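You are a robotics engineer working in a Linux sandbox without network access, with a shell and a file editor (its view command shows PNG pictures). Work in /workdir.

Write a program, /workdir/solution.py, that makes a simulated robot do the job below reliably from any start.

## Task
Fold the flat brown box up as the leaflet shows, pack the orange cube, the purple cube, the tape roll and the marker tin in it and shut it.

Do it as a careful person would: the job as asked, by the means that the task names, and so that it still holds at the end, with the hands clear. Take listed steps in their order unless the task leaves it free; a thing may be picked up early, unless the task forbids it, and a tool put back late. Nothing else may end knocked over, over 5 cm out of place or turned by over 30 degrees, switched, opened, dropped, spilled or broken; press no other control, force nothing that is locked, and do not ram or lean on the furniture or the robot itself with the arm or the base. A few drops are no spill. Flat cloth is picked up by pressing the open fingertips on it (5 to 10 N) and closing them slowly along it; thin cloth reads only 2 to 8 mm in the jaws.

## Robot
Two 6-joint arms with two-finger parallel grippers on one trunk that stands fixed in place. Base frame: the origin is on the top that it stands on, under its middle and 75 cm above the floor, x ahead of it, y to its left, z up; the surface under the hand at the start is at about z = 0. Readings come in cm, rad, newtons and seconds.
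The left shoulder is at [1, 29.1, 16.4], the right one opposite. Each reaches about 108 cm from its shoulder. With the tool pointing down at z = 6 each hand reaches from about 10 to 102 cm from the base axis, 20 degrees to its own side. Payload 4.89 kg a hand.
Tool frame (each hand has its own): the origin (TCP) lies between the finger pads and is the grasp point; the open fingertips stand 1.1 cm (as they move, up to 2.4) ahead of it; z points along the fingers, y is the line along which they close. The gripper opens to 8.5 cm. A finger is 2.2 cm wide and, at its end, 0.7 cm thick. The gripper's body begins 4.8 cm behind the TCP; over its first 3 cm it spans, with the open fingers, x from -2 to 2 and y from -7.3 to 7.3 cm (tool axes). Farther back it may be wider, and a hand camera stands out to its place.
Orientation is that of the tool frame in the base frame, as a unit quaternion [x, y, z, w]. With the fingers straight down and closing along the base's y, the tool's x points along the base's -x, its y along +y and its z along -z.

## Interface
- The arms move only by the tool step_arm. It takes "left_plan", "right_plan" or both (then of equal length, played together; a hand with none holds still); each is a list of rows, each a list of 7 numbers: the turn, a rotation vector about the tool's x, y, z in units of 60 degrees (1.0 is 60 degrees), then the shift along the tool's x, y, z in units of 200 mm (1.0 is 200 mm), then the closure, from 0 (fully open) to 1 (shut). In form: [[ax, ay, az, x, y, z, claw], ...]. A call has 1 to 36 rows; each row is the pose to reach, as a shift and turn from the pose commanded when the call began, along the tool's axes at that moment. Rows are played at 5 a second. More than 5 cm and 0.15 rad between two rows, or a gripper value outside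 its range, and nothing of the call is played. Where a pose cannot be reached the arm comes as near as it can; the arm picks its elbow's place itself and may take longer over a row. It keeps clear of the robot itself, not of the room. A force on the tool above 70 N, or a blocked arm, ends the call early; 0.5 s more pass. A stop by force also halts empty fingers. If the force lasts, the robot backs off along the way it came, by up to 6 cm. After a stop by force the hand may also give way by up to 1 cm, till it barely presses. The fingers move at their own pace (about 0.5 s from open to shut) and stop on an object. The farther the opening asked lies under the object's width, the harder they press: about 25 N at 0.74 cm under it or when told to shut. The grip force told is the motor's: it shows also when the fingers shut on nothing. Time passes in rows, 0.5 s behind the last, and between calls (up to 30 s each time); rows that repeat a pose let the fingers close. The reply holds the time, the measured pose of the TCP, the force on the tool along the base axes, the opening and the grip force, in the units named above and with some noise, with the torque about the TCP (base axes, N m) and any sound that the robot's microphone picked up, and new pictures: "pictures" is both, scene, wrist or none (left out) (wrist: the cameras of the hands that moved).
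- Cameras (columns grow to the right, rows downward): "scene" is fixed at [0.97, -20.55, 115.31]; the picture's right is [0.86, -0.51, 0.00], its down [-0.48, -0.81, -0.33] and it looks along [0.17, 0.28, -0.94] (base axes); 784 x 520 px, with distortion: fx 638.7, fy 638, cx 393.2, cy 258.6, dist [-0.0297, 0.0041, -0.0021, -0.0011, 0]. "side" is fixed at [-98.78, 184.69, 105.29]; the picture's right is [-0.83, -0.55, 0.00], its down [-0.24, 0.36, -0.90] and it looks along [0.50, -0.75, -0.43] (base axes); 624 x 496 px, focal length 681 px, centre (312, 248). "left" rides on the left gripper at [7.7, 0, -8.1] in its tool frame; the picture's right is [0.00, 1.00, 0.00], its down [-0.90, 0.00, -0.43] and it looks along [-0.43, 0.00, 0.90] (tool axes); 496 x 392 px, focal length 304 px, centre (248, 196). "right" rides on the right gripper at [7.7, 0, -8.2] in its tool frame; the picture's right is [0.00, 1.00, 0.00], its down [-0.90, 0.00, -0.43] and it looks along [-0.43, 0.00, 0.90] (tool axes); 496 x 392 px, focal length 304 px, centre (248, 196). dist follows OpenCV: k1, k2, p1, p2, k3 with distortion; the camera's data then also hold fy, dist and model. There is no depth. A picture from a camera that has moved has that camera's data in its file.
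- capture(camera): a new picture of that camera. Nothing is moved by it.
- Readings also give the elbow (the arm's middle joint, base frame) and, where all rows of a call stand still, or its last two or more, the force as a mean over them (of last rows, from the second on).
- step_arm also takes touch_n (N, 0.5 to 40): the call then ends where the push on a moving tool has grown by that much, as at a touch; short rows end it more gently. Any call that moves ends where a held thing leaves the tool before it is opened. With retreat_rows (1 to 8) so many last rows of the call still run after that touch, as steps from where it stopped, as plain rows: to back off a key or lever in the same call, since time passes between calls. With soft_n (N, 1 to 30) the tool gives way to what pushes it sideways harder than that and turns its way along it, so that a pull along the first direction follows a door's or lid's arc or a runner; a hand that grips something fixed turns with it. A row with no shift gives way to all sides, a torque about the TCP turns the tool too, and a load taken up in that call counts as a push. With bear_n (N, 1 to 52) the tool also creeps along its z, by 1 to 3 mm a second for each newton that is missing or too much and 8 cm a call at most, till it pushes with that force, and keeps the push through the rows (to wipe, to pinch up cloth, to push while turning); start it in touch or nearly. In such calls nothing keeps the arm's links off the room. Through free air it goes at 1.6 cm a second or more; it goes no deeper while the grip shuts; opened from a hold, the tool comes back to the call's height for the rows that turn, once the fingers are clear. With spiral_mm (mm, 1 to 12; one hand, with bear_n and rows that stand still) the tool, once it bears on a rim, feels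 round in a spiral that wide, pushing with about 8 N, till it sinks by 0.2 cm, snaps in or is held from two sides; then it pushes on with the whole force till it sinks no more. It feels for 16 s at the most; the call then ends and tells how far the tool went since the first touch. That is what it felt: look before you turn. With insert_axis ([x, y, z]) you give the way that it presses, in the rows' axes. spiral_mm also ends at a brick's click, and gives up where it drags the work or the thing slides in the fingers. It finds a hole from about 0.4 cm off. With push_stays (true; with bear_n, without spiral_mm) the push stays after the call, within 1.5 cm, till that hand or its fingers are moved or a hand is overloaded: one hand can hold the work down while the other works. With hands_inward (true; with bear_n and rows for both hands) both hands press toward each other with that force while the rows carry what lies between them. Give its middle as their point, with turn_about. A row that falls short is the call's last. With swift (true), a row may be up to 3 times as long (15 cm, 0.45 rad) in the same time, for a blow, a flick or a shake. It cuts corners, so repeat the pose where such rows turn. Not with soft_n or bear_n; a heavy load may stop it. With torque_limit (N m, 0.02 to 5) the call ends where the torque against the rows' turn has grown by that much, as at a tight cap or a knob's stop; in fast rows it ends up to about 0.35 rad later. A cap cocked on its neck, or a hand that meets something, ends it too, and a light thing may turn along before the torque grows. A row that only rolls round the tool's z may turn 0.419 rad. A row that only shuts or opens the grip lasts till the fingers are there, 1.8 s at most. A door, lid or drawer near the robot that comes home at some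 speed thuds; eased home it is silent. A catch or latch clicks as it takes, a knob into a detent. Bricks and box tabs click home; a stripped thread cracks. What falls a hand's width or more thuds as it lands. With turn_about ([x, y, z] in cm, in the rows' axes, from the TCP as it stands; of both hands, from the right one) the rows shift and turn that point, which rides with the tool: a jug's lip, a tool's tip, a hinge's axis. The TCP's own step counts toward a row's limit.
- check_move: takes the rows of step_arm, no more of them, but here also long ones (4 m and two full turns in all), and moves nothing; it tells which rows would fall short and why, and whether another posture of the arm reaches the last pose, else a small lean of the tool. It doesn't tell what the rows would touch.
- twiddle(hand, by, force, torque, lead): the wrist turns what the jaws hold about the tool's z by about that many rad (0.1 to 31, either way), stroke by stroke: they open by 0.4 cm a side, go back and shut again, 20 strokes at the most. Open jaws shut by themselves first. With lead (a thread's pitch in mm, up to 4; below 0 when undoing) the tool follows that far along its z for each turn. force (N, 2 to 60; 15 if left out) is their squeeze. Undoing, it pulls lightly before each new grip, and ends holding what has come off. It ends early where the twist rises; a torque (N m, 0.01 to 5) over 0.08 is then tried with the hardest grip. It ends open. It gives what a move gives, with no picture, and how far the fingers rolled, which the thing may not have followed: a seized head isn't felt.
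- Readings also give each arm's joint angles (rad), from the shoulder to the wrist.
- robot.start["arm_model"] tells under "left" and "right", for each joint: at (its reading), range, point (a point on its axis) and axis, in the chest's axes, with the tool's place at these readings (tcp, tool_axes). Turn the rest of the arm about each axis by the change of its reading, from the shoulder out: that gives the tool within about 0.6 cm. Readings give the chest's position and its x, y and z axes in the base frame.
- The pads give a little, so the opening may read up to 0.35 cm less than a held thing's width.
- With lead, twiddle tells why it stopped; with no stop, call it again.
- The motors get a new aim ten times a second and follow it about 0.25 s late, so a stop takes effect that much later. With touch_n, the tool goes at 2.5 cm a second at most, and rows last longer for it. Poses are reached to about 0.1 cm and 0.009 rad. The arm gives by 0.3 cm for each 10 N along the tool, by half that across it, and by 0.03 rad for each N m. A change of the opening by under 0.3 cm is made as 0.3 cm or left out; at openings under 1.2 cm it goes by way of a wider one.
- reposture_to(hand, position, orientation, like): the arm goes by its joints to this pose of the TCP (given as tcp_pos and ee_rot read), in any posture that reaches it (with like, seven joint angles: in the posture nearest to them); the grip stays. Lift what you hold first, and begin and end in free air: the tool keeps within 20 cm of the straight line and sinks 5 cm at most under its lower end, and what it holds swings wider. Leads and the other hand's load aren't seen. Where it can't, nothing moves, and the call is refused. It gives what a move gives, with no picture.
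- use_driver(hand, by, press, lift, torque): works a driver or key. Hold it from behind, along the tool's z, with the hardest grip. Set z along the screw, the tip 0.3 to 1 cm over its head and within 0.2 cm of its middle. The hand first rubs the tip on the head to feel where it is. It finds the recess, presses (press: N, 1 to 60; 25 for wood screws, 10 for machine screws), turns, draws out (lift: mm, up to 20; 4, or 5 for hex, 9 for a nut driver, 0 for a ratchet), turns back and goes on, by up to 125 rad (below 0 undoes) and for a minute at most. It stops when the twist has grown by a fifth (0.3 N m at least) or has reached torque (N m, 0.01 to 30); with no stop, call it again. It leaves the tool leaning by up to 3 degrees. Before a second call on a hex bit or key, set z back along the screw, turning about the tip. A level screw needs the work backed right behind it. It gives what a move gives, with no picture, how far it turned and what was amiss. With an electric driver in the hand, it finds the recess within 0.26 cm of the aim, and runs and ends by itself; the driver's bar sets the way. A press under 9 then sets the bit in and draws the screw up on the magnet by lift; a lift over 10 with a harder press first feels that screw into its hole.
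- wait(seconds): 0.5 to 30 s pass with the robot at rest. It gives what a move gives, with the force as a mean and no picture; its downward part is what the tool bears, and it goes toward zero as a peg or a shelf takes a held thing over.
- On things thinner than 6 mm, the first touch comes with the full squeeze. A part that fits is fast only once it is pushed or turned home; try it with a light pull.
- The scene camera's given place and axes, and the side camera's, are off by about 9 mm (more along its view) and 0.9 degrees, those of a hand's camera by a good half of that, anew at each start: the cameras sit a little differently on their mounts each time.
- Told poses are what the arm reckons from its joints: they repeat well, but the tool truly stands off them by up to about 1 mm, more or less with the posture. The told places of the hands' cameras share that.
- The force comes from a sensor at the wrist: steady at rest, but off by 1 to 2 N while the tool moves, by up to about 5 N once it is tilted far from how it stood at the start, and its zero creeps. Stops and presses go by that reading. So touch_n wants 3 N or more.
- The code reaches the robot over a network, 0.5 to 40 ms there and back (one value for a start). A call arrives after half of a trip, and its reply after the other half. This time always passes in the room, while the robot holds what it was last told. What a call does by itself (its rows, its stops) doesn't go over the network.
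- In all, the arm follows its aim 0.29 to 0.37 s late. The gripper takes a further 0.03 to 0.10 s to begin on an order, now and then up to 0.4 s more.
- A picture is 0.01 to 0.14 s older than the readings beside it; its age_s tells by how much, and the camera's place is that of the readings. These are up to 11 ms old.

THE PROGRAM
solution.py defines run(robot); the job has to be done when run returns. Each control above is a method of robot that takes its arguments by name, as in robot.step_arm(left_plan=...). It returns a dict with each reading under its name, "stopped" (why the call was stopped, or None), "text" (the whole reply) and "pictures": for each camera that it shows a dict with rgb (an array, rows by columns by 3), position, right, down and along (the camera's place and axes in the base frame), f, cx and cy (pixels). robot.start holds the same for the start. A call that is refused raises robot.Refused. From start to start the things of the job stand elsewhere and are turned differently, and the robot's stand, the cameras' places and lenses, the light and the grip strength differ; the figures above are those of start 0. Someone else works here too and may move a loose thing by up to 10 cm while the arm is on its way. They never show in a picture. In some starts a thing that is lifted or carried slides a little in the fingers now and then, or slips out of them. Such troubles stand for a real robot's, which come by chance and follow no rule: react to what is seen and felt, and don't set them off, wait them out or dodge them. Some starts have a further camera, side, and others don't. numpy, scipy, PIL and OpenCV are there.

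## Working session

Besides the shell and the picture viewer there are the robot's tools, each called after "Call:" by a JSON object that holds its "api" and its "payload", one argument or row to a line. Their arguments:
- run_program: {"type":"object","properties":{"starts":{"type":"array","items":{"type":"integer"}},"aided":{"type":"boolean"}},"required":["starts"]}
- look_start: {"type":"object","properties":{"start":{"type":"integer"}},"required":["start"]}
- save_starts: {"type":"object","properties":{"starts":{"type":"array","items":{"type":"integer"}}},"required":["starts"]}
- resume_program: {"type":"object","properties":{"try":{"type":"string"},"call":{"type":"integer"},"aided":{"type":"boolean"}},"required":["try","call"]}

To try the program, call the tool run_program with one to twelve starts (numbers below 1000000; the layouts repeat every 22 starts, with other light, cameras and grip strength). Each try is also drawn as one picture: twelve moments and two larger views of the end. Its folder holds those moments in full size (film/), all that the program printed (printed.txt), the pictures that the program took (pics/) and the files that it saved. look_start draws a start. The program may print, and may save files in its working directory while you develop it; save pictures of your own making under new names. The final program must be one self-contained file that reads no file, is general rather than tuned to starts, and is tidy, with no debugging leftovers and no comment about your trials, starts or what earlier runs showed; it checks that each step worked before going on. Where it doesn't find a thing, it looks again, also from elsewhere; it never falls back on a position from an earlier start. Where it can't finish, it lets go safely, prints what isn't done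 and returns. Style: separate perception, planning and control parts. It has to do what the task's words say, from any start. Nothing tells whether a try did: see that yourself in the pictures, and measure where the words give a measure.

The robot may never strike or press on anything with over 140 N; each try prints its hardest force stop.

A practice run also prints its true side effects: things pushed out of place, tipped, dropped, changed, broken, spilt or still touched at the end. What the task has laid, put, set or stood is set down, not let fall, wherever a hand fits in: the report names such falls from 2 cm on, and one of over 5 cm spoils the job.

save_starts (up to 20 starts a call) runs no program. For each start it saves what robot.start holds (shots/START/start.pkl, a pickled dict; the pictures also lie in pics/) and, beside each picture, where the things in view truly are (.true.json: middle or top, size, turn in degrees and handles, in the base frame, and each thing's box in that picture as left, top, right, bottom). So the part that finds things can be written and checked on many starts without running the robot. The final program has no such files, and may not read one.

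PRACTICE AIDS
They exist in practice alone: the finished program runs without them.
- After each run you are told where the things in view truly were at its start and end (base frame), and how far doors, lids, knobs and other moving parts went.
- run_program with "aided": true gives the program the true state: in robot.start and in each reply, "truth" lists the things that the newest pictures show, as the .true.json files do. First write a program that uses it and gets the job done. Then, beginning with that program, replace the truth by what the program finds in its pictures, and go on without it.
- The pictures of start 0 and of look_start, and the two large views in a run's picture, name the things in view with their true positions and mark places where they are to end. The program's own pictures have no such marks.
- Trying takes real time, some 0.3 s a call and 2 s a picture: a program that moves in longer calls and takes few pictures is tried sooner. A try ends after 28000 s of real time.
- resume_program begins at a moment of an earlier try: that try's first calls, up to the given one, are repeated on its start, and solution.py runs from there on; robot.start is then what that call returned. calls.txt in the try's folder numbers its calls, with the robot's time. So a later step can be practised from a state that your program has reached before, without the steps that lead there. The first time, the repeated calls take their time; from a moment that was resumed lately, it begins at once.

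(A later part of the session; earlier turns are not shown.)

```bash
cd /workdir && cat src/40_strokes.py
```

```text
# ======================================================================================
# Planning: the strokes that fold the box, in the box's frame
# ======================================================================================
# A role is one hand's share in a stroke: alternative rows of key poses, each with its room toward
# the box and its cost. A helper's `beside` names the worker's key poses that it has to keep clear of.
Role = namedtuple("Role", "poses claw rooms costs beside")
Variant = namedtuple("Variant", "offset work helps hands", defaults=[HANDS])
Stroke = namedtuple("Stroke", "name variants points tall footing")
Flap = namedtuple("Flap", "crease outward length offsets pins")  # pins: along the crease and behind it

SIGN = {"right": 1.0, "left": -1.0}
FLAPS = {"right side": Flap(9.4 * X, X, 5.0, (0, -5, 5), [(0, 16), (-5, 16), (5, 16)]),
         "left side": Flap(-9.4 * X, -X, 5.0, (0, -5, 5), [(0, 16), (-5, 16), (5, 16)]),
         "inner": Flap(-15.2 * Y, -Y, 5.15, (0,), [(0, 18.5), (0, 22)]),
         "flap": Flap(33.7 * Y, Y, 4.0, (0, -5, 5), [(0, 15), (-6, 15), (6, 15), (-6, 11), (6, 11)])}
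PEAKS = {"side": 152, "ear": 145, "inner": 115, "flap": 112, "wing": 158}  # card springs back by about 0.4
BACK_HELD = 64
LID_PANELS = ("lid", "flap", "right wing", "left wing")
WALL_CLAW = claw_for(3.4)
FINGER = 0.63  # from the tool's axis to the outer face of the shut fingers
RIM_Y, RIM_Z = -9.55, 5.3
FLOOR_PINS = [(0, -3, CARD), (0, -5.5, CARD)]
SLOTS = np.array([(x, y, CARD) for y in (-3.6, 3.8) for x in (-3.8, 3.8)])
LID_GRIP = 15.85  # how far from its crease the fingertips hold the lid


def orientations(facings, leans=(), towards=(), cost=1.0):
    """Orientations with their costs."""
    tilts = [(0, 0)] + list(product(leans, towards))
    return [(upright(facing, lean, toward), cost * lean / 20) for lean, toward in tilts for facing in facings]


PIN_TURNS = orientations(range(0, 360, 45), (12, 24), range(0, 360, 45), 0.5)


def make_role(rows, claw=1.0, beside=None, shapes=(), touching=()):
    """A role from pairs of key poses and cost. Those that would hit the box in one of `shapes` are left out."""
    poses, costs = np.array([poses for poses, _ in rows]), np.array([cost for _, cost in rows])
    blocks = [block for angles in shapes for name, block in raised_blocks(angles).items() if name not in touching]
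    rooms = (blocks_distance(gripper_balls(poses, claw), blocks) - RADII[GRIPPER]).min((-1, -2)) + 1.2
    return Role(poses[rooms > 0], claw, rooms[rooms > 0], costs[rooms > 0], beside)


def tips_at(points, R, claw=1.0):
    return [at_tip(point, R, claw) for point in points]


def pin_role(points, shapes, beside, touching=(), turns=PIN_TURNS):
    """Pressing on the box with the shut fingers."""
    rows = [(tips_at([np.add(p, 7 * Z), p], R), cost) for p in points for R, cost in turns]
    return make_role(rows, 1.0, beside, shapes, touching)


def tall_blocks(shapes):
    return [(T, half) for angles in shapes for T, half in raised_blocks(angles).values() if T[2, 3] > 7.0]


def make_stroke(name, variants, shapes, sway=(np.eye(4),), footing=((0, 0, 0),)):
    """`shapes` are the crease angles that the box goes through, `sway` the ways it may shift meanwhile,
    `footing` the points that need the table under them."""
    points = np.concatenate([apply(T, box_points(angles)) for angles in shapes for T in sway])
    return Stroke(name, variants, points, tall_blocks(shapes), np.array(footing, float))


def flap_point(flap, offset, out, z):
    """The place `out` beyond a flap's crease and `offset` along it."""
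    return flap.crease + np.cross(Z, flap.outward) * offset + flap.outward * out + Z * z


def pressing_point(flap, offset, deg):
    """Where the shut fingertips hold a flap folded by this angle."""
    reach, (cos, sin, _) = flap.length - 1.0, heading(deg)
    return flap_point(flap, offset, reach * cos + CARD / 2 * sin + FINGER, reach * sin + CARD / 2 * (1 - cos))


def flap_stroke(name, angles):
    """Lifts a flat flap by its edge and folds it over. The inner wall then draws the front wall up."""
    flap, peak = FLAPS[name], PEAKS[name.split()[-1]]
    along = np.degrees(np.arctan2(*flap.outward[1::-1])) + np.array([90, -90])
    shapes = [{**angles, name: deg} for deg in (0, 15, 60, 100, peak)]
    shapes += [{**angles, "front": deg} for deg in (15, 45, 90) if name == "inner"]
    variants = []
    for offset in flap.offsets:
        tips = [flap_point(flap, offset, flap.length + 1.5, z) for z in (8, 0)] + [pressing_point(flap, offset, peak)]
        tips += [flap_point(flap, offset, 3.0, flap.length + 4.0)] + [(0, -11, 13), (0, -9.9, 8)] * (name == "inner")
        work = make_role([(tips_at(tips, R), cost + abs(offset) / 20) for R, cost in orientations(along, (10,), along, 2)])
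        pins = [flap_point(flap, at, -back, CARD) for at, back in flap.pins if at == offset or name == "flap"]
        variants.append(Variant(offset, work, [pin_role(pins, shapes, range(len(tips)))]))
    return make_stroke(name, variants, shapes, footing=[flap_point(flap, at, flap.length + 2.5, 0) for at in flap.offsets])


def ear_signs(name):
    return SIGN[name.split()[0]], 1.0 if "back" in name else -1.0


def sweep_angles(normal, R, radius, start, peak, count):
    """The angles (rad) that shut fingers go through round an upright crease to push its flap to `peak`."""
    half = 1.1 * abs(normal @ R[:, 0]) + FINGER * abs(normal @ R[:, 1]) + CARD / 2
    return np.radians(np.linspace(start, peak - np.degrees(np.arcsin(half / radius)), count))


def ear_path(name, angles, R, count):
    """The fingertips' way round an ear's crease, from outside the side wall."""
    (sx, sy), radius, peak = ear_signs(name), 4.6, PEAKS["ear"]
    crease_x = 9.4 + 3.0 * heading(angles[PANELS[name].parent])[0]
    sweep = sweep_angles(heading(peak) * [sx, sy, 0], R, radius, -35, peak, count)
    return np.column_stack([sx * (crease_x - radius * np.sin(sweep)), sy * (9.55 + radius * np.cos(sweep)),
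                            np.full(count, 2.0)])


def ear_stroke(name, angles):
    sx, sy = ear_signs(name)
    shapes = [{**angles, name: deg} for deg in (0, 45, 90)]
    rows = []
    for R, cost in orientations(range(0, 360, 45), (8,), (90 * sy, 90 - 90 * sx), 3):
        tips = ear_path(name, angles, R, 3)
        rows.append((tips_at([tips[0] + 7 * Z, *tips, tips[1] + 6 * Z], R), cost))
    pins = [(x * sx, y * sy, CARD) for x, y in [(-5, 0), (0, -5), (5, -5), (-5, -5)]]
    return make_stroke(name, [Variant(0, make_role(rows), [pin_role(pins, shapes, range(5))])], shapes)


def roll_stroke(angles):
    """Rolls the inner wall over the ears and pinches it, while the other hand presses its tabs home."""
    shapes = [angles, {**angles, "front": 90, "inner": 30}]
    variants = []
    for x in (5, -5):
        tips = [(x, -19, 12), (x, -17, 7.5), (x, -6.8, 5.8), (x, RIM_Y, 2.0)]
        work = make_role([(tips_at(tips, R), cost) for R, cost in orientations((0, 180), (10,), (0, 180), 2)], 0.6)
        pin = pin_role([(-0.6 * x, 5, CARD), (-x, 3, CARD)], shapes, (0, 2, 3))
        press = pin_role([(-1.2 * x, RIM_Y, RIM_Z)], (), (3,), turns=orientations(range(0, 360, 45), (10,), (0, 180), 2))
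        variants.append(Variant(x, work, [pin, press]))
    return make_stroke("roll", variants, shapes)


def riding_point(deg):
    """Where the leading fingertip bears on the lid's bent flap to swing the lid up to this angle."""
    along = np.interp(deg, [0, 28, 90], [34.35, 33.5, 33.25])
    return apply(panel_frame("lid", {"lid": deg}), [0, along, 2.0]) + 0.3 * Y


def riding_keys(start, R, x):
    """The key poses of a ride from a lid at rest at the angle `start`."""
    outside = riding_point(start) + 3.0 * np.roll(heading(start), 1)
    tips = [outside + 6 * Z, outside, riding_point((start + 90) / 2), riding_point(90)]
    return tips_at([tip + [x, 1.75, 0] for tip in tips], R)


def swing_stroke(angles):
    """Swings the lid up by its bent flap."""
    shapes = [{**angles, "lid": deg} for deg in (angles["lid"], 10, 45, 90)]
    turns = orientations((0, 180), (10,), (0, 180), 2)
    work = make_role([(riding_keys(angles["lid"], R, 0), cost) for R, cost in turns], 0.7)
    return make_stroke("swing", [Variant(0, work, [pin_role(FLOOR_PINS, shapes, range(4))])], shapes)


def holding_pose(R, x, back):
    """The pose in which a hand that took the upright lid with orientation R holds the back wall at an angle.
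    It leans against the lid's crease, which would otherwise give in place of the back wall's."""
    angles = {"back": back, "lid": 90 - back + np.interp(back, [0, 50, 82], [0, 2, 4])}
    tip = apply(panel_frame("lid", angles), [x, 15 + LID_GRIP, CARD])
    return at_tip(tip, turn(-X, np.interp(back, [30, 82], [0, 20])) @ R)


def wing_path(sign, R, count, grip):
    """The fingertips' way round a wing's crease while the upright lid is held at the height and depth of `grip`."""
    radius, peak = 3.3, PEAKS["wing"]
    sweep = sweep_angles(heading(90 - peak) * [sign, 1, 0], R, radius, -50, peak, count)
    return np.column_stack([sign * (8.85 + radius * np.cos(sweep)), grip[1] + 0.15 - radius * np.sin(sweep),
                            np.full(count, grip[2] - 1.8)])


def lid_stroke(angles, wings):
    """Takes hold of the lid, stands the back wall up by it and holds it while the wings are folded."""
    shapes = [angles, {**angles, "back": 0, "lid": 90}]
    holding = {**angles, "back": BACK_HELD, "lid": 90 - BACK_HELD, "flap": 172}
    grip = apply(holding_pose(upright(0), 0, BACK_HELD), [0, 0, tip_ahead(1.0)])
    helps = [pin_role(FLOOR_PINS, shapes + [holding], (0, 3, 4, 5))]
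    for wing in wings:
        sign = SIGN[wing.split()[0]]
        turns = orientations(range(0, 360, 45), (15, 25, 35), [270 + sign * deg for deg in (0, 45, 90)], 0.5)
        paths = [(wing_path(sign, R, 4, grip), R, cost) for R, cost in turns]
        helps.append(make_role([(tips_at([tips[0] + 6 * Z, *tips], R), cost) for tips, R, cost in paths],
                               1.0, (6,), [holding], (wing,)))
    variants = []
    for x in (0, -2, 2):
        rows = [(riding_keys(angles["back"] + angles["lid"], R, x) + [holding_pose(R, x, b) for b in (0, 82, BACK_HELD)],
                 cost + abs(x) / 5) for R, cost in orientations((0, 180), (10,), (0, 180), 0.6)]
        variants.append(Variant(x, make_role(rows, 0.7), helps))
    sway = [hinge(grip, Z, deg) for deg in (0, -7, 7)]
    return make_stroke("lid", variants, shapes + [{**holding, "back": 45, "lid": 20}], sway)


def grasp_poses(name, places, facings, lean):
    """Poses above and at a good in these places. The wrist leans about the line on which the fingers close."""
    good, (cos, sin, _) = GOODS[name], heading(abs(lean))
    depth = (good.height / 2 - 0.35 - 1.1 * sin) / cos
    turns = [upright(facing, lean, facing) for facing in facings]
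    poses = np.array([at_tip(place + good.height / 2 * Z + depth * R[:, 2], R, claw_for(good.width))
                      for place in places for R in turns])
    return np.stack([shifted(poses, 9 * Z), poses], 1)


def pack_stroke(scene, name):
    """Sets a good down in the box. A variant's offset is the pair of poses in which its hand takes the good up."""
    good, lying, variants = GOODS[name], scene.goods[name], []
    around = replace(scene, box=None, goods={key: T for key, T in scene.goods.items() if key != name})
    slots = [slot for slot in SLOTS if goods_distance(slot, scene.packed) > good.radius + 0.5]
    for hand, lean in product(HANDS, (0, 12, -12, 22, -22)):
        picks = grasp_poses(name, [lying[:3, 3]], yaw_of(lying) + np.arange(0, 360, good.period), lean)
        rooms = arm_room(around, hand, picks, claw_for(good.width + 2.5))[0].min(1)
        if rooms.max() > 0 and slots:
            rows = [(keys, abs(lean) / 5 / good.height) for keys in grasp_poses(name, slots, range(0, 360, 15), lean)]
            role = make_role(rows, claw_for(good.width + 1.2), None, [scene.angles])
            beside = (goods_distance(gripper_balls(role.poses, role.claw), scene.packed) - RADII[GRIPPER]).min((1, 2))
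            role = role._replace(rooms=np.minimum(np.minimum(role.rooms, beside + 0.8), rooms.max() + 0.5))
            variants.append(Variant(picks[rooms.argmax()], role, [], (hand,)))
    return make_stroke(name, variants, [scene.angles])


def shutting_point(R, x, back, lid, reach=14.0):
    """Where the shut fingertips touch the lid's outside, `reach` from its crease."""
    frame = panel_frame("lid", {"back": back, "lid": lid})
    sides = R[:, :2].T @ -frame[:3, 2]
    corner = R[:, :2] @ (np.tanh(8 * sides) * [1.1, FINGER])
    return apply(frame, [x, 15.0 + reach, 0]) + corner


def shut_stroke(angles):
    shapes = [angles] + [{**angles, "back": back, "lid": lid} for back, lid in ((62, 33), (90, 55), (90, 90))]
    variants = []
    for x in (-2, 2):
        rows = []
        for facing, (lean, toward) in product((90, 270), [(12, 90), (20, 45), (20, 135), (22, 90)]):
            R = upright(facing, lean, toward)
            tips = [(x, 30, 24), (x, 30, 15)] + [shutting_point(R, x, *both) for both in ((62, 33), (90, 55), (90, 90))]
            rows.append((tips_at(tips, R), (lean - 12) / 20 + 0.5 * (facing == 270)))
        pin = pin_role([(-2.5 * x, RIM_Y, RIM_Z)], shapes[:3], (0, 2, 3), ("front", "rim", "inner", "right front ear", "left front ear"))
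        variants.append(Variant(x, make_role(rows), [pin]))
    return make_stroke("shut", variants, shapes)


# ======================================================================================
# Planning: which hand does what
# ======================================================================================
Plan = namedtuple("Plan", "score room stroke hand offset work helps")
AMPLE = 3.0  # more room than this is no gain


def arm_room(scene, hand, poses, claw, tall=()):
    """The room around an arm in these poses, and its balls. `tall` are blocks that its links must miss."""
    q = joints_for(hand, poses)
    balls = balls_of(hand, q, claw)
    room = np.minimum.reduce([own_clearance(hand, q, balls),
                              (scene.furniture_distance(balls[..., 3:, :]) - RADII[3:]).min(-1),
                              (blocks_distance(balls[..., ~GRIPPER, :], tall) - RADII[~GRIPPER]).min(-1)])
    return np.nan_to_num(room, nan=-99.0), balls


def role_options(scene, role, hand, tall, bound):
    """The rows of a role that score over `bound` with the box where it lies: numbers, rooms, the arm's balls."""
    poses = scene.box @ role.poses
    q = joints_for(hand, poses)
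    with np.errstate(invalid="ignore"):
        smooth = np.abs(np.diff(q, axis=1)).max((1, 2), initial=0.0) < 2.5
    rows, rooms = np.flatnonzero(smooth), np.minimum(role.rooms, AMPLE)[smooth]
    for key in np.roll(range(poses.shape[1]), -1):
        if len(rows):
            rooms = np.minimum(rooms, arm_room(scene, hand, poses[rows, key], role.claw, tall)[0])
            good = rooms - role.costs[rows] > bound
            rows, rooms = rows[good], rooms[good]
    order = np.argsort(role.costs[rows] - rooms, kind="stable")
    return rows[order], rooms[order], balls_of(hand, q[rows[order]], role.claw)


def plan_variant(scene, stroke, variant, hand, bound):
    tall, work, best = [(scene.box @ T, half) for T, half in stroke.tall], variant.work, None
    rows, rooms, balls = role_options(scene, work, hand, tall, bound)
    helpers = []
    for role in variant.helps if len(rows) else ():
        helpers.append((role, *role_options(scene, role, other(hand), tall, bound)))
        if not len(helpers[-1][1]):
            return None
    for row, room, keys in list(zip(rows, rooms, balls))[:6]:
        cost, helps, leeway = work.costs[row], [], 0.0
        for role, help_rows, help_rooms, help_balls in helpers:
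            if room - cost <= bound:
                break
            apart = np.min([ball_gaps(help_balls, GUARD, keys[key], GUARD).min(1) for key in role.beside], 0)
            both = np.minimum(apart, help_rooms)
            j = np.argmax(both - role.costs[help_rows] + 0.02 * np.minimum(apart, 8))
            room, leeway = min(room, both[j]), max(leeway, role.costs[help_rows[j]])
            helps.append(role.poses[help_rows[j]])
        if len(helps) == len(helpers) and room - cost - leeway > bound:
            best = Plan(room - cost - leeway, room, stroke, hand, variant.offset, work.poses[row], helps)
            bound = best.score
    return best


def plan_stroke(scene, stroke, bound=-3.0):
    """The best choice of hands and poses for a stroke with the box where it lies; None if none beats `bound`."""
    best, supported = None, apply(scene.box, stroke.footing)[:, 0].min() > TABLE_REAR
    for variant in stroke.variants if supported else ():
        for hand in variant.hands:
            best = plan_variant(scene, stroke, variant, hand, best.score if best else bound) or best
    return best


# ======================================================================================
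# Planning: where the box has to lie, and how it gets there
# ======================================================================================
class Table:
    """The room around the box at every place of a lattice, and the cheapest ways there from where it lies."""
    XS, YS, YAWS = np.arange(6.0, 47), np.arange(-32.0, 35), np.arange(-100.0, 101, 5)
    CELL, RIM = 0.5, 45.0

    def __init__(self, scene):
        xs, ys = (np.arange(a[0] - self.RIM, a[-1] + self.RIM, self.CELL) for a in (self.XS, self.YS))
        ground = np.stack([*np.meshgrid(xs, ys, indexing="ij"), np.full((len(xs), len(ys)), 0.5)], -1)
        self.scene, self.corner = scene, ground[0, 0, :2]
        self.flat_map = scene.furniture_distance(ground).astype(np.float32)
        self.points = box_points(scene.angles)
        feet = footprints(10.6 if self.points[:, 2].max() > 2 else 8.0)
        self.raised_map = np.minimum(self.flat_map, rod_distance(ground, feet)).astype(np.float32)

    def maps_for(self, points):
        """Pairs of distance map and points. Flat card slides under the robot's feet, raised card does not."""
        raised = points[:, 2] > 2 * CARD
        thinned = lambda part: np.unique((part[:, :2] / self.CELL).round(), axis=0) * self.CELL
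        return (self.flat_map, thinned(points[~raised])), (self.raised_map, thinned(points[raised]))

    def room_at(self, places, points):
        rooms = []
        for distances, part in self.maps_for(points):
            cells = (apply_all(places, np.column_stack([part, 0 * part[:, 0]]))[..., :2] - self.corner) / self.CELL
            rooms.append(ndimage.map_coordinates(distances, np.moveaxis(cells, -1, 0), order=1, mode="nearest")
                         .min(-1, initial=99.0))
        return np.minimum(*rooms)

    def room_all_over(self, points):
        rooms = np.full((len(self.XS), len(self.YS), len(self.YAWS)), 99.0, np.float32)
        for (distances, part), (k, yaw) in product(self.maps_for(points), enumerate(self.YAWS)):
            room = rooms[..., k].copy()
            for i, j in ((part @ turn(Z, yaw)[:2, :2].T + self.RIM) / self.CELL).round().astype(int):
                np.minimum(room, distances[i::2, j::2][:len(self.XS), :len(self.YS)], out=room)
            rooms[..., k] = room
        return rooms

    def place(self, node):
        return planar(self.XS[node[0]], self.YS[node[1]], self.YAWS[node[2]])

    def explore(self):
        """Finds the effort of sliding the box to each place. Narrow passages count many times over."""
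        rooms, box = self.room_all_over(self.points), self.scene.box
        here = tuple(np.abs(axis - value).argmin() for axis, value in
                     zip((self.XS, self.YS, self.YAWS), (*box[:2, 3], yaw_of(box))))
        toll = np.where(rooms >= min(0.2, rooms[here] - 0.4), 1 + 3 * np.maximum(2 - rooms, 0) ** 2, np.inf)
        number, links = np.arange(rooms.size).reshape(rooms.shape), []
        for step in list(product((1, 0, -1), repeat=3))[:13]:
            a, b = (tuple(slice(max(-s * way, 0), n - max(s * way, 0)) for s, n in zip(step, rooms.shape)) for way in (1, -1))
            length = np.linalg.norm(np.multiply(step, (1, 1, 1.3))) * (toll[a] + toll[b]) / 2
            free = np.isfinite(length)
            links.append((length[free], number[a][free], number[b][free]))
        lengths, starts, ends = map(np.concatenate, zip(*links))
        graph = sparse.csr_matrix((lengths, (starts, ends)), (rooms.size,) * 2)
        effort, self.before = dijkstra(graph, False, number[here], return_predecessors=True)
        self.effort = effort.reshape(rooms.shape)

    def best_place(self, stroke, samples=150):
        """The reachable place where a stroke has most room for little effort: its node and the plan there."""
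        rooms, rng = self.room_all_over(stroke.points), np.random.default_rng(0)
        penalty = 0.5 * np.maximum(2.0 - rooms, 0) + 0.01 * self.effort + 0.1 * np.maximum(12 - self.XS, 0)[:, None, None]
        penalty[rooms < 0.3] = np.inf
        nodes = np.argwhere(np.isfinite(penalty))
        nodes = nodes[rng.permutation(len(nodes))[:samples]]
        found, tried = [(-6.0, None, None)], set()

        def consider(node, bound):
            node = tuple(np.clip(node, 0, np.array(rooms.shape) - 1))
            if node not in tried and bound + penalty[node] < AMPLE:
                tried.add(node)
                plan = plan_stroke(replace(self.scene, box=self.place(node)), stroke, bound + penalty[node])
                if plan:
                    found.append((plan.score - penalty[node], node, plan))
                    found.sort(key=lambda entry: -entry[0])

        for node in sorted(map(tuple, nodes), key=lambda node: penalty[node]):
            consider(node, found[0][0] - 0.7 * (found[0][0] < 1.0))
        for spread in np.linspace(3.0, 0.7, samples if len(found) > 1 else 0):
            node = found[rng.integers(min(len(found) - 1, int(spread + 0.5)))][1]
            consider(node + rng.normal(0, spread, 3).round().astype(int), found[0][0] + 0.05)
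        return found[0]

    def best_of(self, strokes):
        """The best place for the first of some strokes that has a good one, or else for any."""
        best = (-9.0, None, None)
        for stroke in strokes:
            best = max(best, self.best_place(stroke), key=lambda entry: entry[0])
            if best[0] > 1.0:
                break
        if best[2] is None or best[2].room < 0.2:
            best = max([best, self.best_place(strokes[0], 700)], key=lambda entry: entry[0])
        if best[2] is None or best[2].room < 0:
            raise Failed(f"there is no place with room for the {strokes[0].name}")
        return best

    def way_to(self, node):
        """Places, about 1 cm apart, from where the box lies to a node, straight wherever that is no tighter."""
        numbers = [np.ravel_multi_index(node, self.effort.shape)]
        while self.before[numbers[-1]] >= 0:
            numbers.append(self.before[numbers[-1]])
        stops = [self.scene.box] + [self.place(np.unravel_index(n, self.effort.shape)) for n in numbers[-2::-1] or numbers]
        rooms, way, i = np.minimum(self.room_at(np.array(stops), self.points), 2.0), [stops[0]], 0
        while i < len(stops) - 1:
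            for j in range(len(stops) - 1, i, -1):
                distance, angle = gap(stops[i], stops[j])
                line = np.array([blend(stops[i], stops[j], s) for s in np.linspace(0, 1, int(distance + 15 * angle) + 2)])
                needed = np.interp(np.linspace(i, j, len(line)), range(len(rooms)), rooms) - 0.4
                if j == i + 1 or (self.room_at(line, self.points) >= needed).all():
                    way, i = way + list(line[1:]), j
                    break
        return np.array(way)


def sliding_role(angles):
    """The grips by which the box can be slid: a pinch on a standing wall, or open fingers on the flat blank."""
    walls = [((9.4 * s, y), 90) for side, s in SIGN.items() if angles[side + " side"] > 55 for y in (-4, 0, 4)]
    walls += [((x, RIM_Y), 0) for x in (-4, 0, 4) if angles["rim"] > 70]
    rows = [(tips_at([(*spot, 10), (*spot, 2.8)], R), cost) for spot, along in walls
            for R, cost in orientations((along, along + 180), (12, 24), (along, along + 180))]
    if rows:
        return make_role(rows, WALL_CLAW, None, [angles], [name for name in PANELS if name not in LID_PANELS])
    return make_role([(tips_at([(x, y, 7), (x, y, CARD)], R, 0.0), np.hypot(x, y - 7) / 8) for x in (-4, 0, 4)
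                      for y in (-3, 2, 7, 12, 17) for R, _ in orientations(range(0, 360, 45))], 0.0)


def plan_slide(scene, way):
    """The hand and grip that take the box farthest along a way: the hand, its key poses, and how many places."""
    role, tall, best = sliding_role(scene.angles), tall_blocks([scene.angles]), (-99.0, None, None, 0)
    for hand in HANDS:
        alive, rooms, last = np.arange(len(role.poses)), np.minimum(role.rooms, AMPLE), None
        for count, place in enumerate(way, 1):
            poses = place @ role.poses[alive]
            room = arm_room(scene, hand, poses, role.claw, [(place @ T, half) for T, half in tall])[0].min(1)
            roll = joints_for(hand, poses[:, 1])[:, 5]
            good = (room > 0.5) & (np.abs(roll - (roll if last is None else last)) < 1)
            alive, rooms, last = alive[good], np.minimum(rooms, room)[good], roll[good]
            if not len(alive):
                break
            scores = 0.25 * count + 2.0 * (count == len(way)) + rooms - role.costs[alive]
            if count > 1 and scores.max() > best[0]:
                best = (scores.max(), hand, role.poses[alive[scores.argmax()]], count)
    return best[1:] + (role.claw,)


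# ======================================================================================
# Planning: where to look from
# ======================================================================================
CAMERA = np.array([7.7, 0, -8.1])
SIGHT = unit([-0.26, 0, 0.97])  # the middle of what the fingers leave free of the picture


def hidden_by(eye, points, balls, radii):
    """Which points lie behind some ball as seen from each eye."""
    rays, offsets = points - eye[..., None, :], balls - eye[..., None, :]
    lengths = np.linalg.norm(rays, axis=-1)[..., None]
    along = rays @ np.swapaxes(offsets, -1, -2) / lengths
    aside = (offsets ** 2).sum(-1)[..., None, :] - along ** 2
    return ((aside < radii ** 2) & (along > 2.5) & (along < lengths)).any(-1)


def plan_views(scene, hand, q, claw, neighbour, points, distances):
    """Poses from which a hand's camera sees the points, best first, each with its merit."""
    turns = np.array([upright(facing, lean, facing + toward) for facing in range(0, 360, 30)
                      for lean, toward in ((0, 0), (15, 0), (18, 90), (18, 180), (18, 270))])
    middle = (points.min(0) + points.max(0)) / 2
    poses = np.array([pose(middle - R @ (CAMERA + distance * SIGHT), R) for R in turns for distance in distances])
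    goals = joints_for(hand, poses)
    free = clearance(scene, hand, goals, claw, neighbour) > 2.0
    poses, goals = poses[free], goals[free]
    eyes = poses[:, :3, 3] + poses[:, :3, :3] @ CAMERA
    rays = (points - eyes[:, None]) @ poses[:, :3, :3] @ turn(Y, -25.5)
    seen = (np.abs(rays[..., 0]) < 0.6 * rays[..., 2]) & (np.abs(rays[..., 1]) < 0.77 * rays[..., 2])
    seen &= ~hidden_by(eyes, points, balls_of(hand, goals, claw), RADII) & ~hidden_by(eyes, points, neighbour, RADII)
    merit = seen.mean(1) - 0.05 * np.linalg.norm(goals - q, axis=1) - 0.004 * np.linalg.norm(eyes - middle, axis=1)
    return [(merit[i], hand, poses[i]) for i in np.argsort(-merit)]
```

```bash
cd /workdir && cat src/60_folder.py
```

```text
# ======================================================================================
# Control: getting the hands and the box into place
# ======================================================================================
PARKING = np.array([[pan, lift, elbow, lift + elbow, np.pi / 2, 0.0] for pan in np.arange(-1.8, 1.5, 0.2)
                    for lift, elbow in ((-0.3, 1.75), (-0.5, 1.7), (0.1, 1.3))])


class Bench:
    """The two hands at the box. Points and orientations are given in the box's frame."""

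    def __init__(self, arms, scene, eyes):
        self.arms, self.scene, self.eyes = arms, scene, eyes

    def tip(self, hand):
        return apply(np.linalg.inv(self.scene.box), self.arms.tip(hand))

    def direction(self, v):
        return self.scene.box[:3, :3] @ v

    def trace(self, hand, points, R, claw=1.0, finger=0, step=0.8, settle=0, **options):
        """Takes the fingertips through points."""
        claws = np.broadcast_to(claw, len(points))
        poses = [self.scene.box @ at_tip(p, R, c, finger) for p, c in zip(points, claws)]
        return self.arms.follow(hand, poses, claws, step, settle, **options)

    def release(self, hand):
        if self.arms.pressing[hand]:
            self.arms.withdraw(hand, 7 * Z)

    def step_aside(self, hand, busy, places=()):
        """Parks a hand clear of `busy`, the balls of the other arm's coming poses, and of the box's coming places."""
        arms = self.arms
        self.release(hand)
        parking = np.vstack([arms.joints(hand), PARKING])
        parking[:, 5] = np.clip(parking[0, 5], -2.0, 2.0)
        balls = balls_of(hand, parking, arms.claw[hand])
        rooms = [ball_gaps(balls, GUARD, each, GUARD) for each in [*np.reshape(busy, (-1, len(RADII), 3)), arms.balls(other(hand))]]
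        rooms += [clearance(replace(self.scene, box=box), hand, parking, arms.claw[hand]) for box in [self.scene.box, *places]]
        room, effort = np.min(rooms, 0), np.abs(parking - parking[0])[:, :3].sum(1)
        for i in np.argsort(effort - 2 * np.minimum(room, 4))[:6]:
            if room[i] > 0 and (i == 0 or arms.travel(self.scene, hand, parking[i], arms.claw[hand])):
                return
        raise Failed(f"the {hand} arm has no free way to step aside")

    def bring(self, hand, goal, claw, later=()):
        """Takes a hand to a pose in the base frame. The other arm makes room for it, and for `later` poses."""
        arms = self.arms
        self.release(hand)
        busy = balls_of(hand, joints_for(hand, np.array([goal, *later])), claw)
        crowded = ball_gaps(busy, GUARD, arms.balls(other(hand)), GUARD).min() < 1.0
        if not crowded and arms.travel(self.scene, hand, goal, claw):
            return
        self.step_aside(other(hand), busy)
        if not arms.travel(self.scene, hand, goal, claw):
            self.step_aside(other(hand), balls_of(hand, joint_line(arms.joints(hand), joints_for(hand, goal), 0.3), claw))
            self.reach(hand, goal, claw)

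    def reach(self, hand, goal, claw=1.0):
        """Takes a hand to a pose in the base frame while the other stays where it is."""
        if not self.arms.travel(self.scene, hand, goal, claw):
            raise Failed(f"the {hand} hand has no free way to its work")

    def bring_both(self, plan, claw):
        goals = {plan.hand: (self.scene.box @ plan.work[0], claw), other(plan.hand): (self.scene.box @ plan.helps[0][0], 1.0)}
        apart = lambda hand: ball_gaps(balls_of(hand, joints_for(hand, goals[hand][0]), 1.0), GUARD, self.arms.balls(other(hand)), GUARD)
        for first in sorted(HANDS, key=apart, reverse=True):
            self.bring(first, *goals[first])
            if self.arms.travel(self.scene, other(first), *goals[other(first)]):
                return
        raise Failed("the hands have no free way to their work")

    def view(self, points, distances):
        """Takes one hand's camera to where it has a good view of the points; returns that hand."""
        arms = self.arms
        for hand in HANDS:
            self.release(hand)
        for attempt in range(3):
            views = [view for hand in HANDS for view in plan_views(
                self.scene, hand, arms.joints(hand), arms.claw[hand], arms.balls(other(hand)), points, distances)[:3]]
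            for merit, hand, goal in sorted(views, key=lambda view: -view[0]):
                if (merit > 0.5 or attempt == 2) and arms.travel(self.scene, hand, goal, arms.claw[hand]):
                    return hand
            nearest = sorted(HANDS, key=lambda hand: np.linalg.norm((arms.tip(hand) - points.mean(0))[:2]))[attempt == 0]
            self.step_aside(nearest, [np.linspace(points.mean(0), points.mean(0) + 60 * Z, len(RADII))])
        raise Failed("no hand gets a view")

    def inspect(self, *panels):
        """Looks at the box, above all at these panels, and updates where it lies and how it is folded."""
        angles = self.scene.angles
        points = [box_points(angles)[::6]]
        points += [apply(panel_frame(name, angles), edge_points(PANELS[name].outline, 1.5, 0)) for name in panels]
        hand = self.view(apply(self.scene.box, np.concatenate(points)), (34, 42, 50))
        self.eyes.find_box(self.scene, [hand], panels)

    def pin(self, hand, keys, force=40.0):
        """Presses the box down with the shut fingers, from the first key pose at the second."""
        target = self.scene.box @ keys[1]
        self.arms.follow(hand, [shifted(target, 0.8 * Z)], step=1.5)
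        if not self.arms.feel(hand, -1.6 * Z):
            raise Failed("there is nothing to press on")
        self.arms.press(hand, force)
        print('   pin', self.tip(hand).round(1), keys[1][:3, 2].round(1), self.arms.force(hand))

    def slide(self, way):
        """Slides the box along a way, as far as one grip takes it."""
        arms, scene = self.arms, self.scene
        hand, keys, count, claw = plan_slide(scene, way)
        if hand is None:
            raise Failed("no hand can slide the box")
        poses = way[:count] @ keys[1]
        self.step_aside(other(hand), balls_of(hand, joints_for(hand, poses[::3]), claw), way[:count:3])
        self.bring(hand, scene.box @ keys[0], claw)
        if not self.eyes.confirm_box(scene, [hand]):
            return
        if claw:
            arms.follow(hand, [scene.box @ keys[1]], step=1.5)
            arms.follow(hand, [arms.aim[hand]] * 3, [claw_for(1.4), claw_for(0.9), 1.0], settle=1)
            if arms.width(hand) < 0.12:
                arms.withdraw(hand, 7 * Z)
                raise Failed("the wall is not between the fingers")
            arms.follow(hand, [*poses[2::2], poses[-1]], step=2.5, settle=1)
            arms.grip(hand, claw)
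        else:
            self.drag(hand, way[:count], keys[1])
        scene.box = way[count - 1]
        arms.withdraw(hand, 7 * Z)

    def drag(self, hand, way, grip):
        """Drags the flat blank by friction; the fingers slip a little, so they go farther than it should."""
        arms = self.arms
        arms.follow(hand, [shifted(self.scene.box @ grip, 0.8 * Z)], step=1.5)
        if not arms.feel(hand, -1.6 * Z):
            raise Failed("there is nothing to press on")
        arms.shift(hand, -0.45 * Z, settle=2)
        sunk = (arms.aim[hand] - way[0] @ grip)[2, 3] * Z
        arms.follow(hand, shifted(way[1:] @ grip, sunk), step=1.5, settle=2)

    def make_room(self, strokes_for):
        """Slides the box, if need be, to where one of the strokes has room. Returns the plan."""
        scene, goal = self.scene, None
        for _ in range(10):
            strokes, table = strokes_for(), Table(scene)
            plans = [plan_stroke(scene, stroke) for stroke in strokes if table.room_at(scene.box[None], stroke.points)[0] > 0]
            plan = max(filter(None, plans), key=lambda plan: plan.score, default=None)
            if plan is not None and plan.score > 1.0:
                return plan
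            table.explore()
            if goal is None or not np.isfinite(table.effort[goal[1]]):
                goal = table.best_of(strokes)
            if plan is not None and plan.room > 0.2 and plan.score > goal[2].score - 0.5:
                return plan
            print('  move to', table.place(goal[1])[:2, 3], yaw_of(table.place(goal[1])).round(), 'for', goal[2].stroke.name, round(goal[2].room, 1))
            self.slide(table.way_to(goal[1]))
            self.inspect()
        raise Failed("the box does not come to a place with room to work")

    def take_up(self, strokes_for, claw=1.0):
        """Makes room for one of the strokes and brings both hands there. Returns the plan."""
        for _ in range(4):
            plan = self.make_room(strokes_for)
            print('plan', plan.stroke.name, plan.hand, round(plan.room, 1), round(plan.score, 1), 'off', plan.offset, 'z', plan.work[0][:3, 2].round(1), 't', round(self.arms.reply['time_s']))
            self.bring_both(plan, claw)
            if self.eyes.confirm_box(self.scene, HANDS):
                return plan
            self.inspect()
        raise Failed("the box does not stay where it was seen")


# ======================================================================================
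# Control: the folds
# ======================================================================================
class Folder(Bench):
    """Carries out the planned strokes."""

    def find_edge(self, hand, R, edge, outward):
        """Feels for the table beside a flap's edge, then bears on the edge. Returns the fingertips' aim."""
        arms, inward = self.arms, self.direction(-outward)
        self.trace(hand, [edge * [1, 1, 0] + 1.6 * outward + 0.6 * Z], R, step=2.0, settle=3)
        zero = arms.force(hand)
        if not arms.feel(hand, -1.2 * Z) or self.tip(hand)[2] > 0.26:
            raise Failed("the card's edge is not where it was seen")
        if edge[2] > 0.3:
            arms.shift(hand, (edge[2] - 0.25) * Z)
        arms.feel(hand, 1.7 * inward, 6.0)
        arms.shift(hand, 0.1 * inward - 0.03 * Z, settle=2)
        while (self.tip(hand) - edge) @ outward > -0.3:
            push = arms.force(hand) - zero
            missing = 14.5 + push @ inward + 0.6 * max(push[2], 0)
            print('   edge', self.tip(hand).round(2), (self.scene.box[:3, :3].T @ push).round(1))
            if missing < 1.0:
                return apply(np.linalg.inv(self.scene.box) @ arms.aim[hand], [0, 0, tip_ahead(1.0)])
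            arms.shift(hand, min(0.025 * missing + 0.03, 0.2) * inward, settle=2)
        raise Failed("the card's edge is not where it was seen")

    def fold_flap(self, plan, hold):
        """Bears on a flap's edge, so that friction takes it along, folds it over and holds it while the crease sets."""
        hand, name, R = plan.hand, plan.stroke.name, plan.work[0][:3, :3]
        flap, peak, start = FLAPS[name], PEAKS[name.split()[-1]], max(self.scene.angles[name], 0.0)
        self.pin(other(hand), plan.helps[0], 50.0)
        edge = self.find_edge(hand, R, flap_point(flap, plan.offset, *flap.length * heading(start)[:2]), flap.outward)
        swept = [(flap.length - 0.45) * (heading(deg) - heading(start)) for deg in np.arange(start, 101, 5)]
        point = lambda deg: pressing_point(flap, plan.offset, deg)
        self.trace(hand, [edge + out * flap.outward + up * Z for out, up, _ in swept]
                   + [point(deg) for deg in np.linspace(100, peak, 7)], R)
        self.arms.wait(hold)
        self.eyes.check(self.scene, 'peak', hand)
        clear = flap_point(flap, plan.offset, 4.0 if name == "inner" else 3.0, flap.length - 1.0)
        self.trace(hand, [point(deg) for deg in (peak - 20, 100)] + [clear, clear + 5 * Z], R, step=1.5)

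    def fold_ear(self, plan):
        hand, name, R = plan.hand, plan.stroke.name, plan.work[0][:3, :3]
        self.pin(other(hand), plan.helps[0])
        path = ear_path(name, self.scene.angles, R, 16)
        self.trace(hand, path[:1], R, step=2.0)
        self.trace(hand, path[1:], R)
        self.arms.wait(2.5)
        self.eyes.check(self.scene, 'peak', hand)
        self.trace(hand, [*path[-2:7:-1], path[8] + 6 * Z], R, step=1.5)

    def pull_up_front(self, plan):
        """Takes the raised inner wall between the fingers and pulls the front wall up by it."""
        hand, R = plan.hand, plan.work[0][:3, :3]
        self.arms.press(other(hand), 25.0)
        self.trace(hand, [(0, -16.2, 9), (0, -16.2, 2.3)], R, 0.25, step=2.0)
        self.trace(hand, [(0, -15.55, 2.3)], R, 1.0, step=0.15, settle=2)
        self.eyes.check(self.scene, 'pinched', hand)
        if self.arms.width(hand) < 0.12:
            raise Failed("the inner wall is not between the fingers")
        arc = [(0, -9.9 - 5.65 * cos, 2.3 + 5.65 * sin) for cos, sin, _ in map(heading, np.linspace(0, 91, 14))]
        self.trace(hand, arc, R)
        self.arms.wait(2.0)
        self.trace(hand, [(0, -11.0, 7.8), (0, -12.5, 8), (0, -12.5, 13)], R, [1.0, 0.1, 0.1], step=1.0)

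    def roll_inner(self, plan):
        """Pushes the inner wall over the ears, pinches it to the front wall and presses its tabs home."""
        arms, hand, helper, x, R = self.arms, plan.hand, other(plan.hand), plan.offset, plan.work[0][:3, :3]
        self.pin(helper, plan.helps[0])
        self.trace(hand, [(x, -17, 7.5)], R, step=2.0)
        arc = [(x, -10.2 + 3.4 * sin - 0.5 * cos, 5.6 + 3.0 * cos + 0.3 * sin) for cos, sin, _ in map(heading, range(15, 96, 10))]
        self.trace(hand, [(x, -12, 8), (x, -10.7, 8.4), *arc], R)
        self.eyes.check(self.scene, 'arc', hand)
        inside, wide = int(np.sign(R[1, 1])), claw_for(5.0)
        self.trace(hand, [(x, -6.2, 6.3)] * 8, R, np.linspace(1, wide, 8), inside)
        self.trace(hand, [(x, -5.6, 4.0), (x, -5.6, 2.0)], R, wide, inside, step=0.4)
        self.eyes.check(self.scene, 'down', hand)
        pinch = lambda widths: self.trace(hand, [(x, -10.1 + max(w, 0.95) / 2, 2.0) for w in widths], R,
                                          [claw_for(w) for w in widths], step=0.2, settle=3)
        pinch((3.5, 2.5, 1.8))
        self.eyes.check(self.scene, 'pinch', hand)
        self.release(helper)
        for width in (1.3, 1.0, 0.7, 0.0):
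            pinch((width,))
        self.eyes.check(self.scene, 'pinched', hand)
        self.scene.angles.update(front=90, rim=90, inner=90)
        self.reach(helper, self.scene.box @ plan.helps[1][0])
        self.pin(helper, shifted(plan.helps[1], 0.3 * Z), 46.0)
        for _ in range(3):
            for width in (1.3, 1.0, 0.0):
                arms.grip(hand, claw_for(width))
            self.eyes.check(self.scene, 'ratchet', helper)
        arms.grip(hand, claw_for(3.0))
        self.release(helper)
        arms.withdraw(hand, 9 * Z)

    def ride(self, plan):
        """Bears on the bent flap with one finger and so swings the lid upright; the other finger is then behind it."""
        hand, R, start = plan.hand, plan.work[0][:3, :3], self.scene.angles["back"] + self.scene.angles["lid"]
        lead, claw = -int(np.sign(R[1, 1])), claw_for(2.8)
        points = [riding_point(deg) + plan.offset * X for deg in np.linspace(start, 90, int(90 - start) // 3 + 2)]
        self.arms.follow(hand, [self.scene.box @ plan.work[1]], step=2.0)
        self.trace(hand, points[:1], R, claw, lead, step=0.4)
        self.eyes.check(self.scene, 'on', hand)
        self.trace(hand, points[1:], R, claw, lead, step=1.5)
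        self.eyes.check(self.scene, 'ridden', hand)

    def swing_lid(self, plan):
        self.pin(other(plan.hand), plan.helps[0], 25.0)
        self.ride(plan)
        self.arms.wait(4.0)
        R = plan.work[0][:3, :3]
        back = [riding_point(deg) for deg in (80, 70, 60, 50)]
        self.trace(plan.hand, back + [back[-1] + [0, 3, 2], back[-1] + [0, 3, 7]], R, claw_for(2.8), -int(np.sign(R[1, 1])), step=1.5)

    def raise_back(self, plan):
        """Squeezes the flap to the upright lid, which folds it, and stands the back wall up by this hold."""
        arms, hand, x, R = self.arms, plan.hand, plan.offset, plan.work[0][:3, :3]
        self.pin(other(hand), plan.helps[0], 25.0)
        self.ride(plan)
        self.trace(hand, [riding_point(90) + [x, -0.2, -1]], R, claw_for(2.8), -int(np.sign(R[1, 1])), step=0.3)
        for width, y, z in ((2.4, 14.25, 16.8), (1.6, 14.65, 16), (1.1, 14.6, 16)):
            self.trace(hand, [(x, y, z)], R, claw_for(width), step=0.25, settle=1)
        self.trace(hand, [(x, 14.8, 16)], R, claw_for(1.0), step=0.25, settle=1)
        for _ in range(3):
            arms.grip(hand, 1.0)
            print('   grip', arms.width(hand), arms.squeeze(hand))
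            if arms.squeeze(hand) > 12:
                break
            arms.grip(hand, claw_for(1.3))
        if not 0.45 < arms.width(hand) < 1.0:
            raise Failed("the lid is not between the fingers")
        hold = lambda backs: arms.follow(hand, [self.scene.box @ holding_pose(R, x, back) for back in backs], step=0.7)
        hold(range(4, 83, 6))
        arms.wait(8.0)
        self.eyes.check(self.scene, 'back up', hand)
        hold(np.linspace(78, BACK_HELD, 3))
        if arms.width(hand) < 0.45:
            raise Failed("the lid slipped out of the fingers")
        self.scene.angles.update(back=BACK_HELD, lid=90 - BACK_HELD, flap=172)
        self.release(other(hand))

    def fold_wing(self, holder, keys, name):
        """Folds a wing of the held lid. The holding hand turns against the push, which twists the lid in its grip."""
        arms, hand, sign, R = self.arms, other(holder), SIGN[name.split()[0]], keys[0][:3, :3]
        path, held = wing_path(sign, R, 26, self.tip(holder)), arms.aim[holder]
        self.reach(hand, self.scene.box @ keys[0])
        self.trace(hand, path[:1], R, step=1.5)
        twists = np.interp(np.linspace(0, 1, len(path)), [0.1, 0.35, 0.5, 0.8], [0, 10, 10, 0])
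        rows = [(self.scene.box @ at_tip(point, R), 1.0) for point in path]
        partner = [(hinge(arms.tip(holder), Z, sign * deg) @ held, 1.0) for deg in twists]
        for i, j in ((0, 7), (7, 10), (10, 13), (13, 17), (17, 26)):
            arms.play(hand, rows[i:j], partner[i:j])
            self.eyes.check(replace(self.scene, angles=dict(self.scene.angles)), 'wing', hand); print('      ', arms.width(holder), arms.reply[holder + '_wrist_torque'])
        arms.wait(5.0)
        self.trace(hand, [*path[-2:12:-1], path[13] + [3 * sign, -3, 2]], R, step=1.5)
        self.scene.angles[name] = 87

    def let_go_of_lid(self, plan):
        arms, hand = self.arms, plan.hand
        arms.shift(hand, -0.8 * Z, step=0.3)
        arms.grip(hand, claw_for(3.0))
        arms.withdraw(hand, 6 * Z)
        self.scene.angles.update(back=42, lid=18, flap=104)

    def shut(self, plan):
        """Pushes the lid up and over from behind, and presses it in."""
        arms, hand, x, R, angles = self.arms, plan.hand, plan.offset, plan.work[0][:3, :3], self.scene.angles
        self.pin(other(hand), plan.helps[0], 20.0)
        arms.follow(hand, [self.scene.box @ plan.work[1]], step=2.0)
        way = lambda backs, lids: [shutting_point(R, x, back, lid) for back, lid in zip(backs, lids)]
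        self.trace(hand, way(np.linspace(angles["back"], 62, 4), np.linspace(angles["lid"], 33, 4)), R, step=1.5)
        jammed = self.trace(hand, way(np.linspace(62, 90, 8), np.linspace(33, 55, 8)), R, touch_n=12)
        self.eyes.check(self.scene, 'half', hand)
        self.release(other(hand))
        arms.shift(other(hand), self.direction([0, -8, 3]))
        if jammed or self.trace(hand, way([90] * 8, np.linspace(55, 91, 8)), R, touch_n=12):
            raise Failed("the lid is caught")
        arms.wait(4.0)
        self.eyes.check(self.scene, 'shut', hand)
        arms.withdraw(hand, 7 * Z)


# ======================================================================================
# Control: the packing
# ======================================================================================
class Packer(Bench):
    """Carries the goods into the box."""

    def take(self, plan):
        """Takes a good up where it is seen from just above."""
        arms, scene, hand, name = self.arms, self.scene, plan.hand, plan.stroke.name
        width, planned = GOODS[name].width, scene.goods[name]
        self.bring(hand, plan.offset[0], claw_for(width + 2.5), scene.box @ plan.work)
        if not self.eyes.confirm_good(scene, hand, name):
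            raise Failed(f"the {name} is no longer where it was seen")
        grasp = scene.goods[name] @ np.linalg.inv(planned) @ plan.offset[1]
        arms.follow(hand, [shifted(grasp, 4.5 * Z)], step=1.5)
        if arms.follow(hand, [grasp], step=0.45, settle=1, touch_n=6.0):
            raise Failed(f"the fingers do not pass the {name}")
        arms.grip(hand, 1.0)
        print('   took', name, arms.width(hand), arms.squeeze(hand), arms.force(hand))
        if abs(arms.width(hand) - width) > 0.7:
            arms.grip(hand, claw_for(width + 2.5))
            raise Failed(f"the {name} is not between the fingers")
        del scene.goods[name]
        arms.carrying[hand] = True
        arms.shift(hand, 9 * Z, step=1.5)

    def put(self, plan):
        """Sets the held good down in the box."""
        arms, scene, hand, name = self.arms, self.scene, plan.hand, plan.stroke.name
        width = GOODS[name].width
        self.bring(hand, scene.box @ plan.work[0], 1.0)
        if not self.eyes.confirm_box(scene, [hand]):
            self.inspect()
            self.bring(hand, scene.box @ plan.work[0], 1.0)
        if abs(arms.width(hand) - width) > 0.7:
            raise Failed(f"the {name} slipped out of the fingers")
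        arms.follow(hand, [scene.box @ shifted(plan.work[1], 2.0 * Z)], step=1.5, settle=1)
        arms.feel(hand, -2.6 * Z, 4.0, 0.2)
        print('   put', name, self.tip(hand), arms.width(hand), arms.force(hand))
        arms.carrying[hand] = False
        arms.grip(hand, claw_for(width + 1.2))
        scene.packed[name] = pose([*self.tip(hand)[:2], CARD])
        arms.withdraw(hand, 9 * Z)
```

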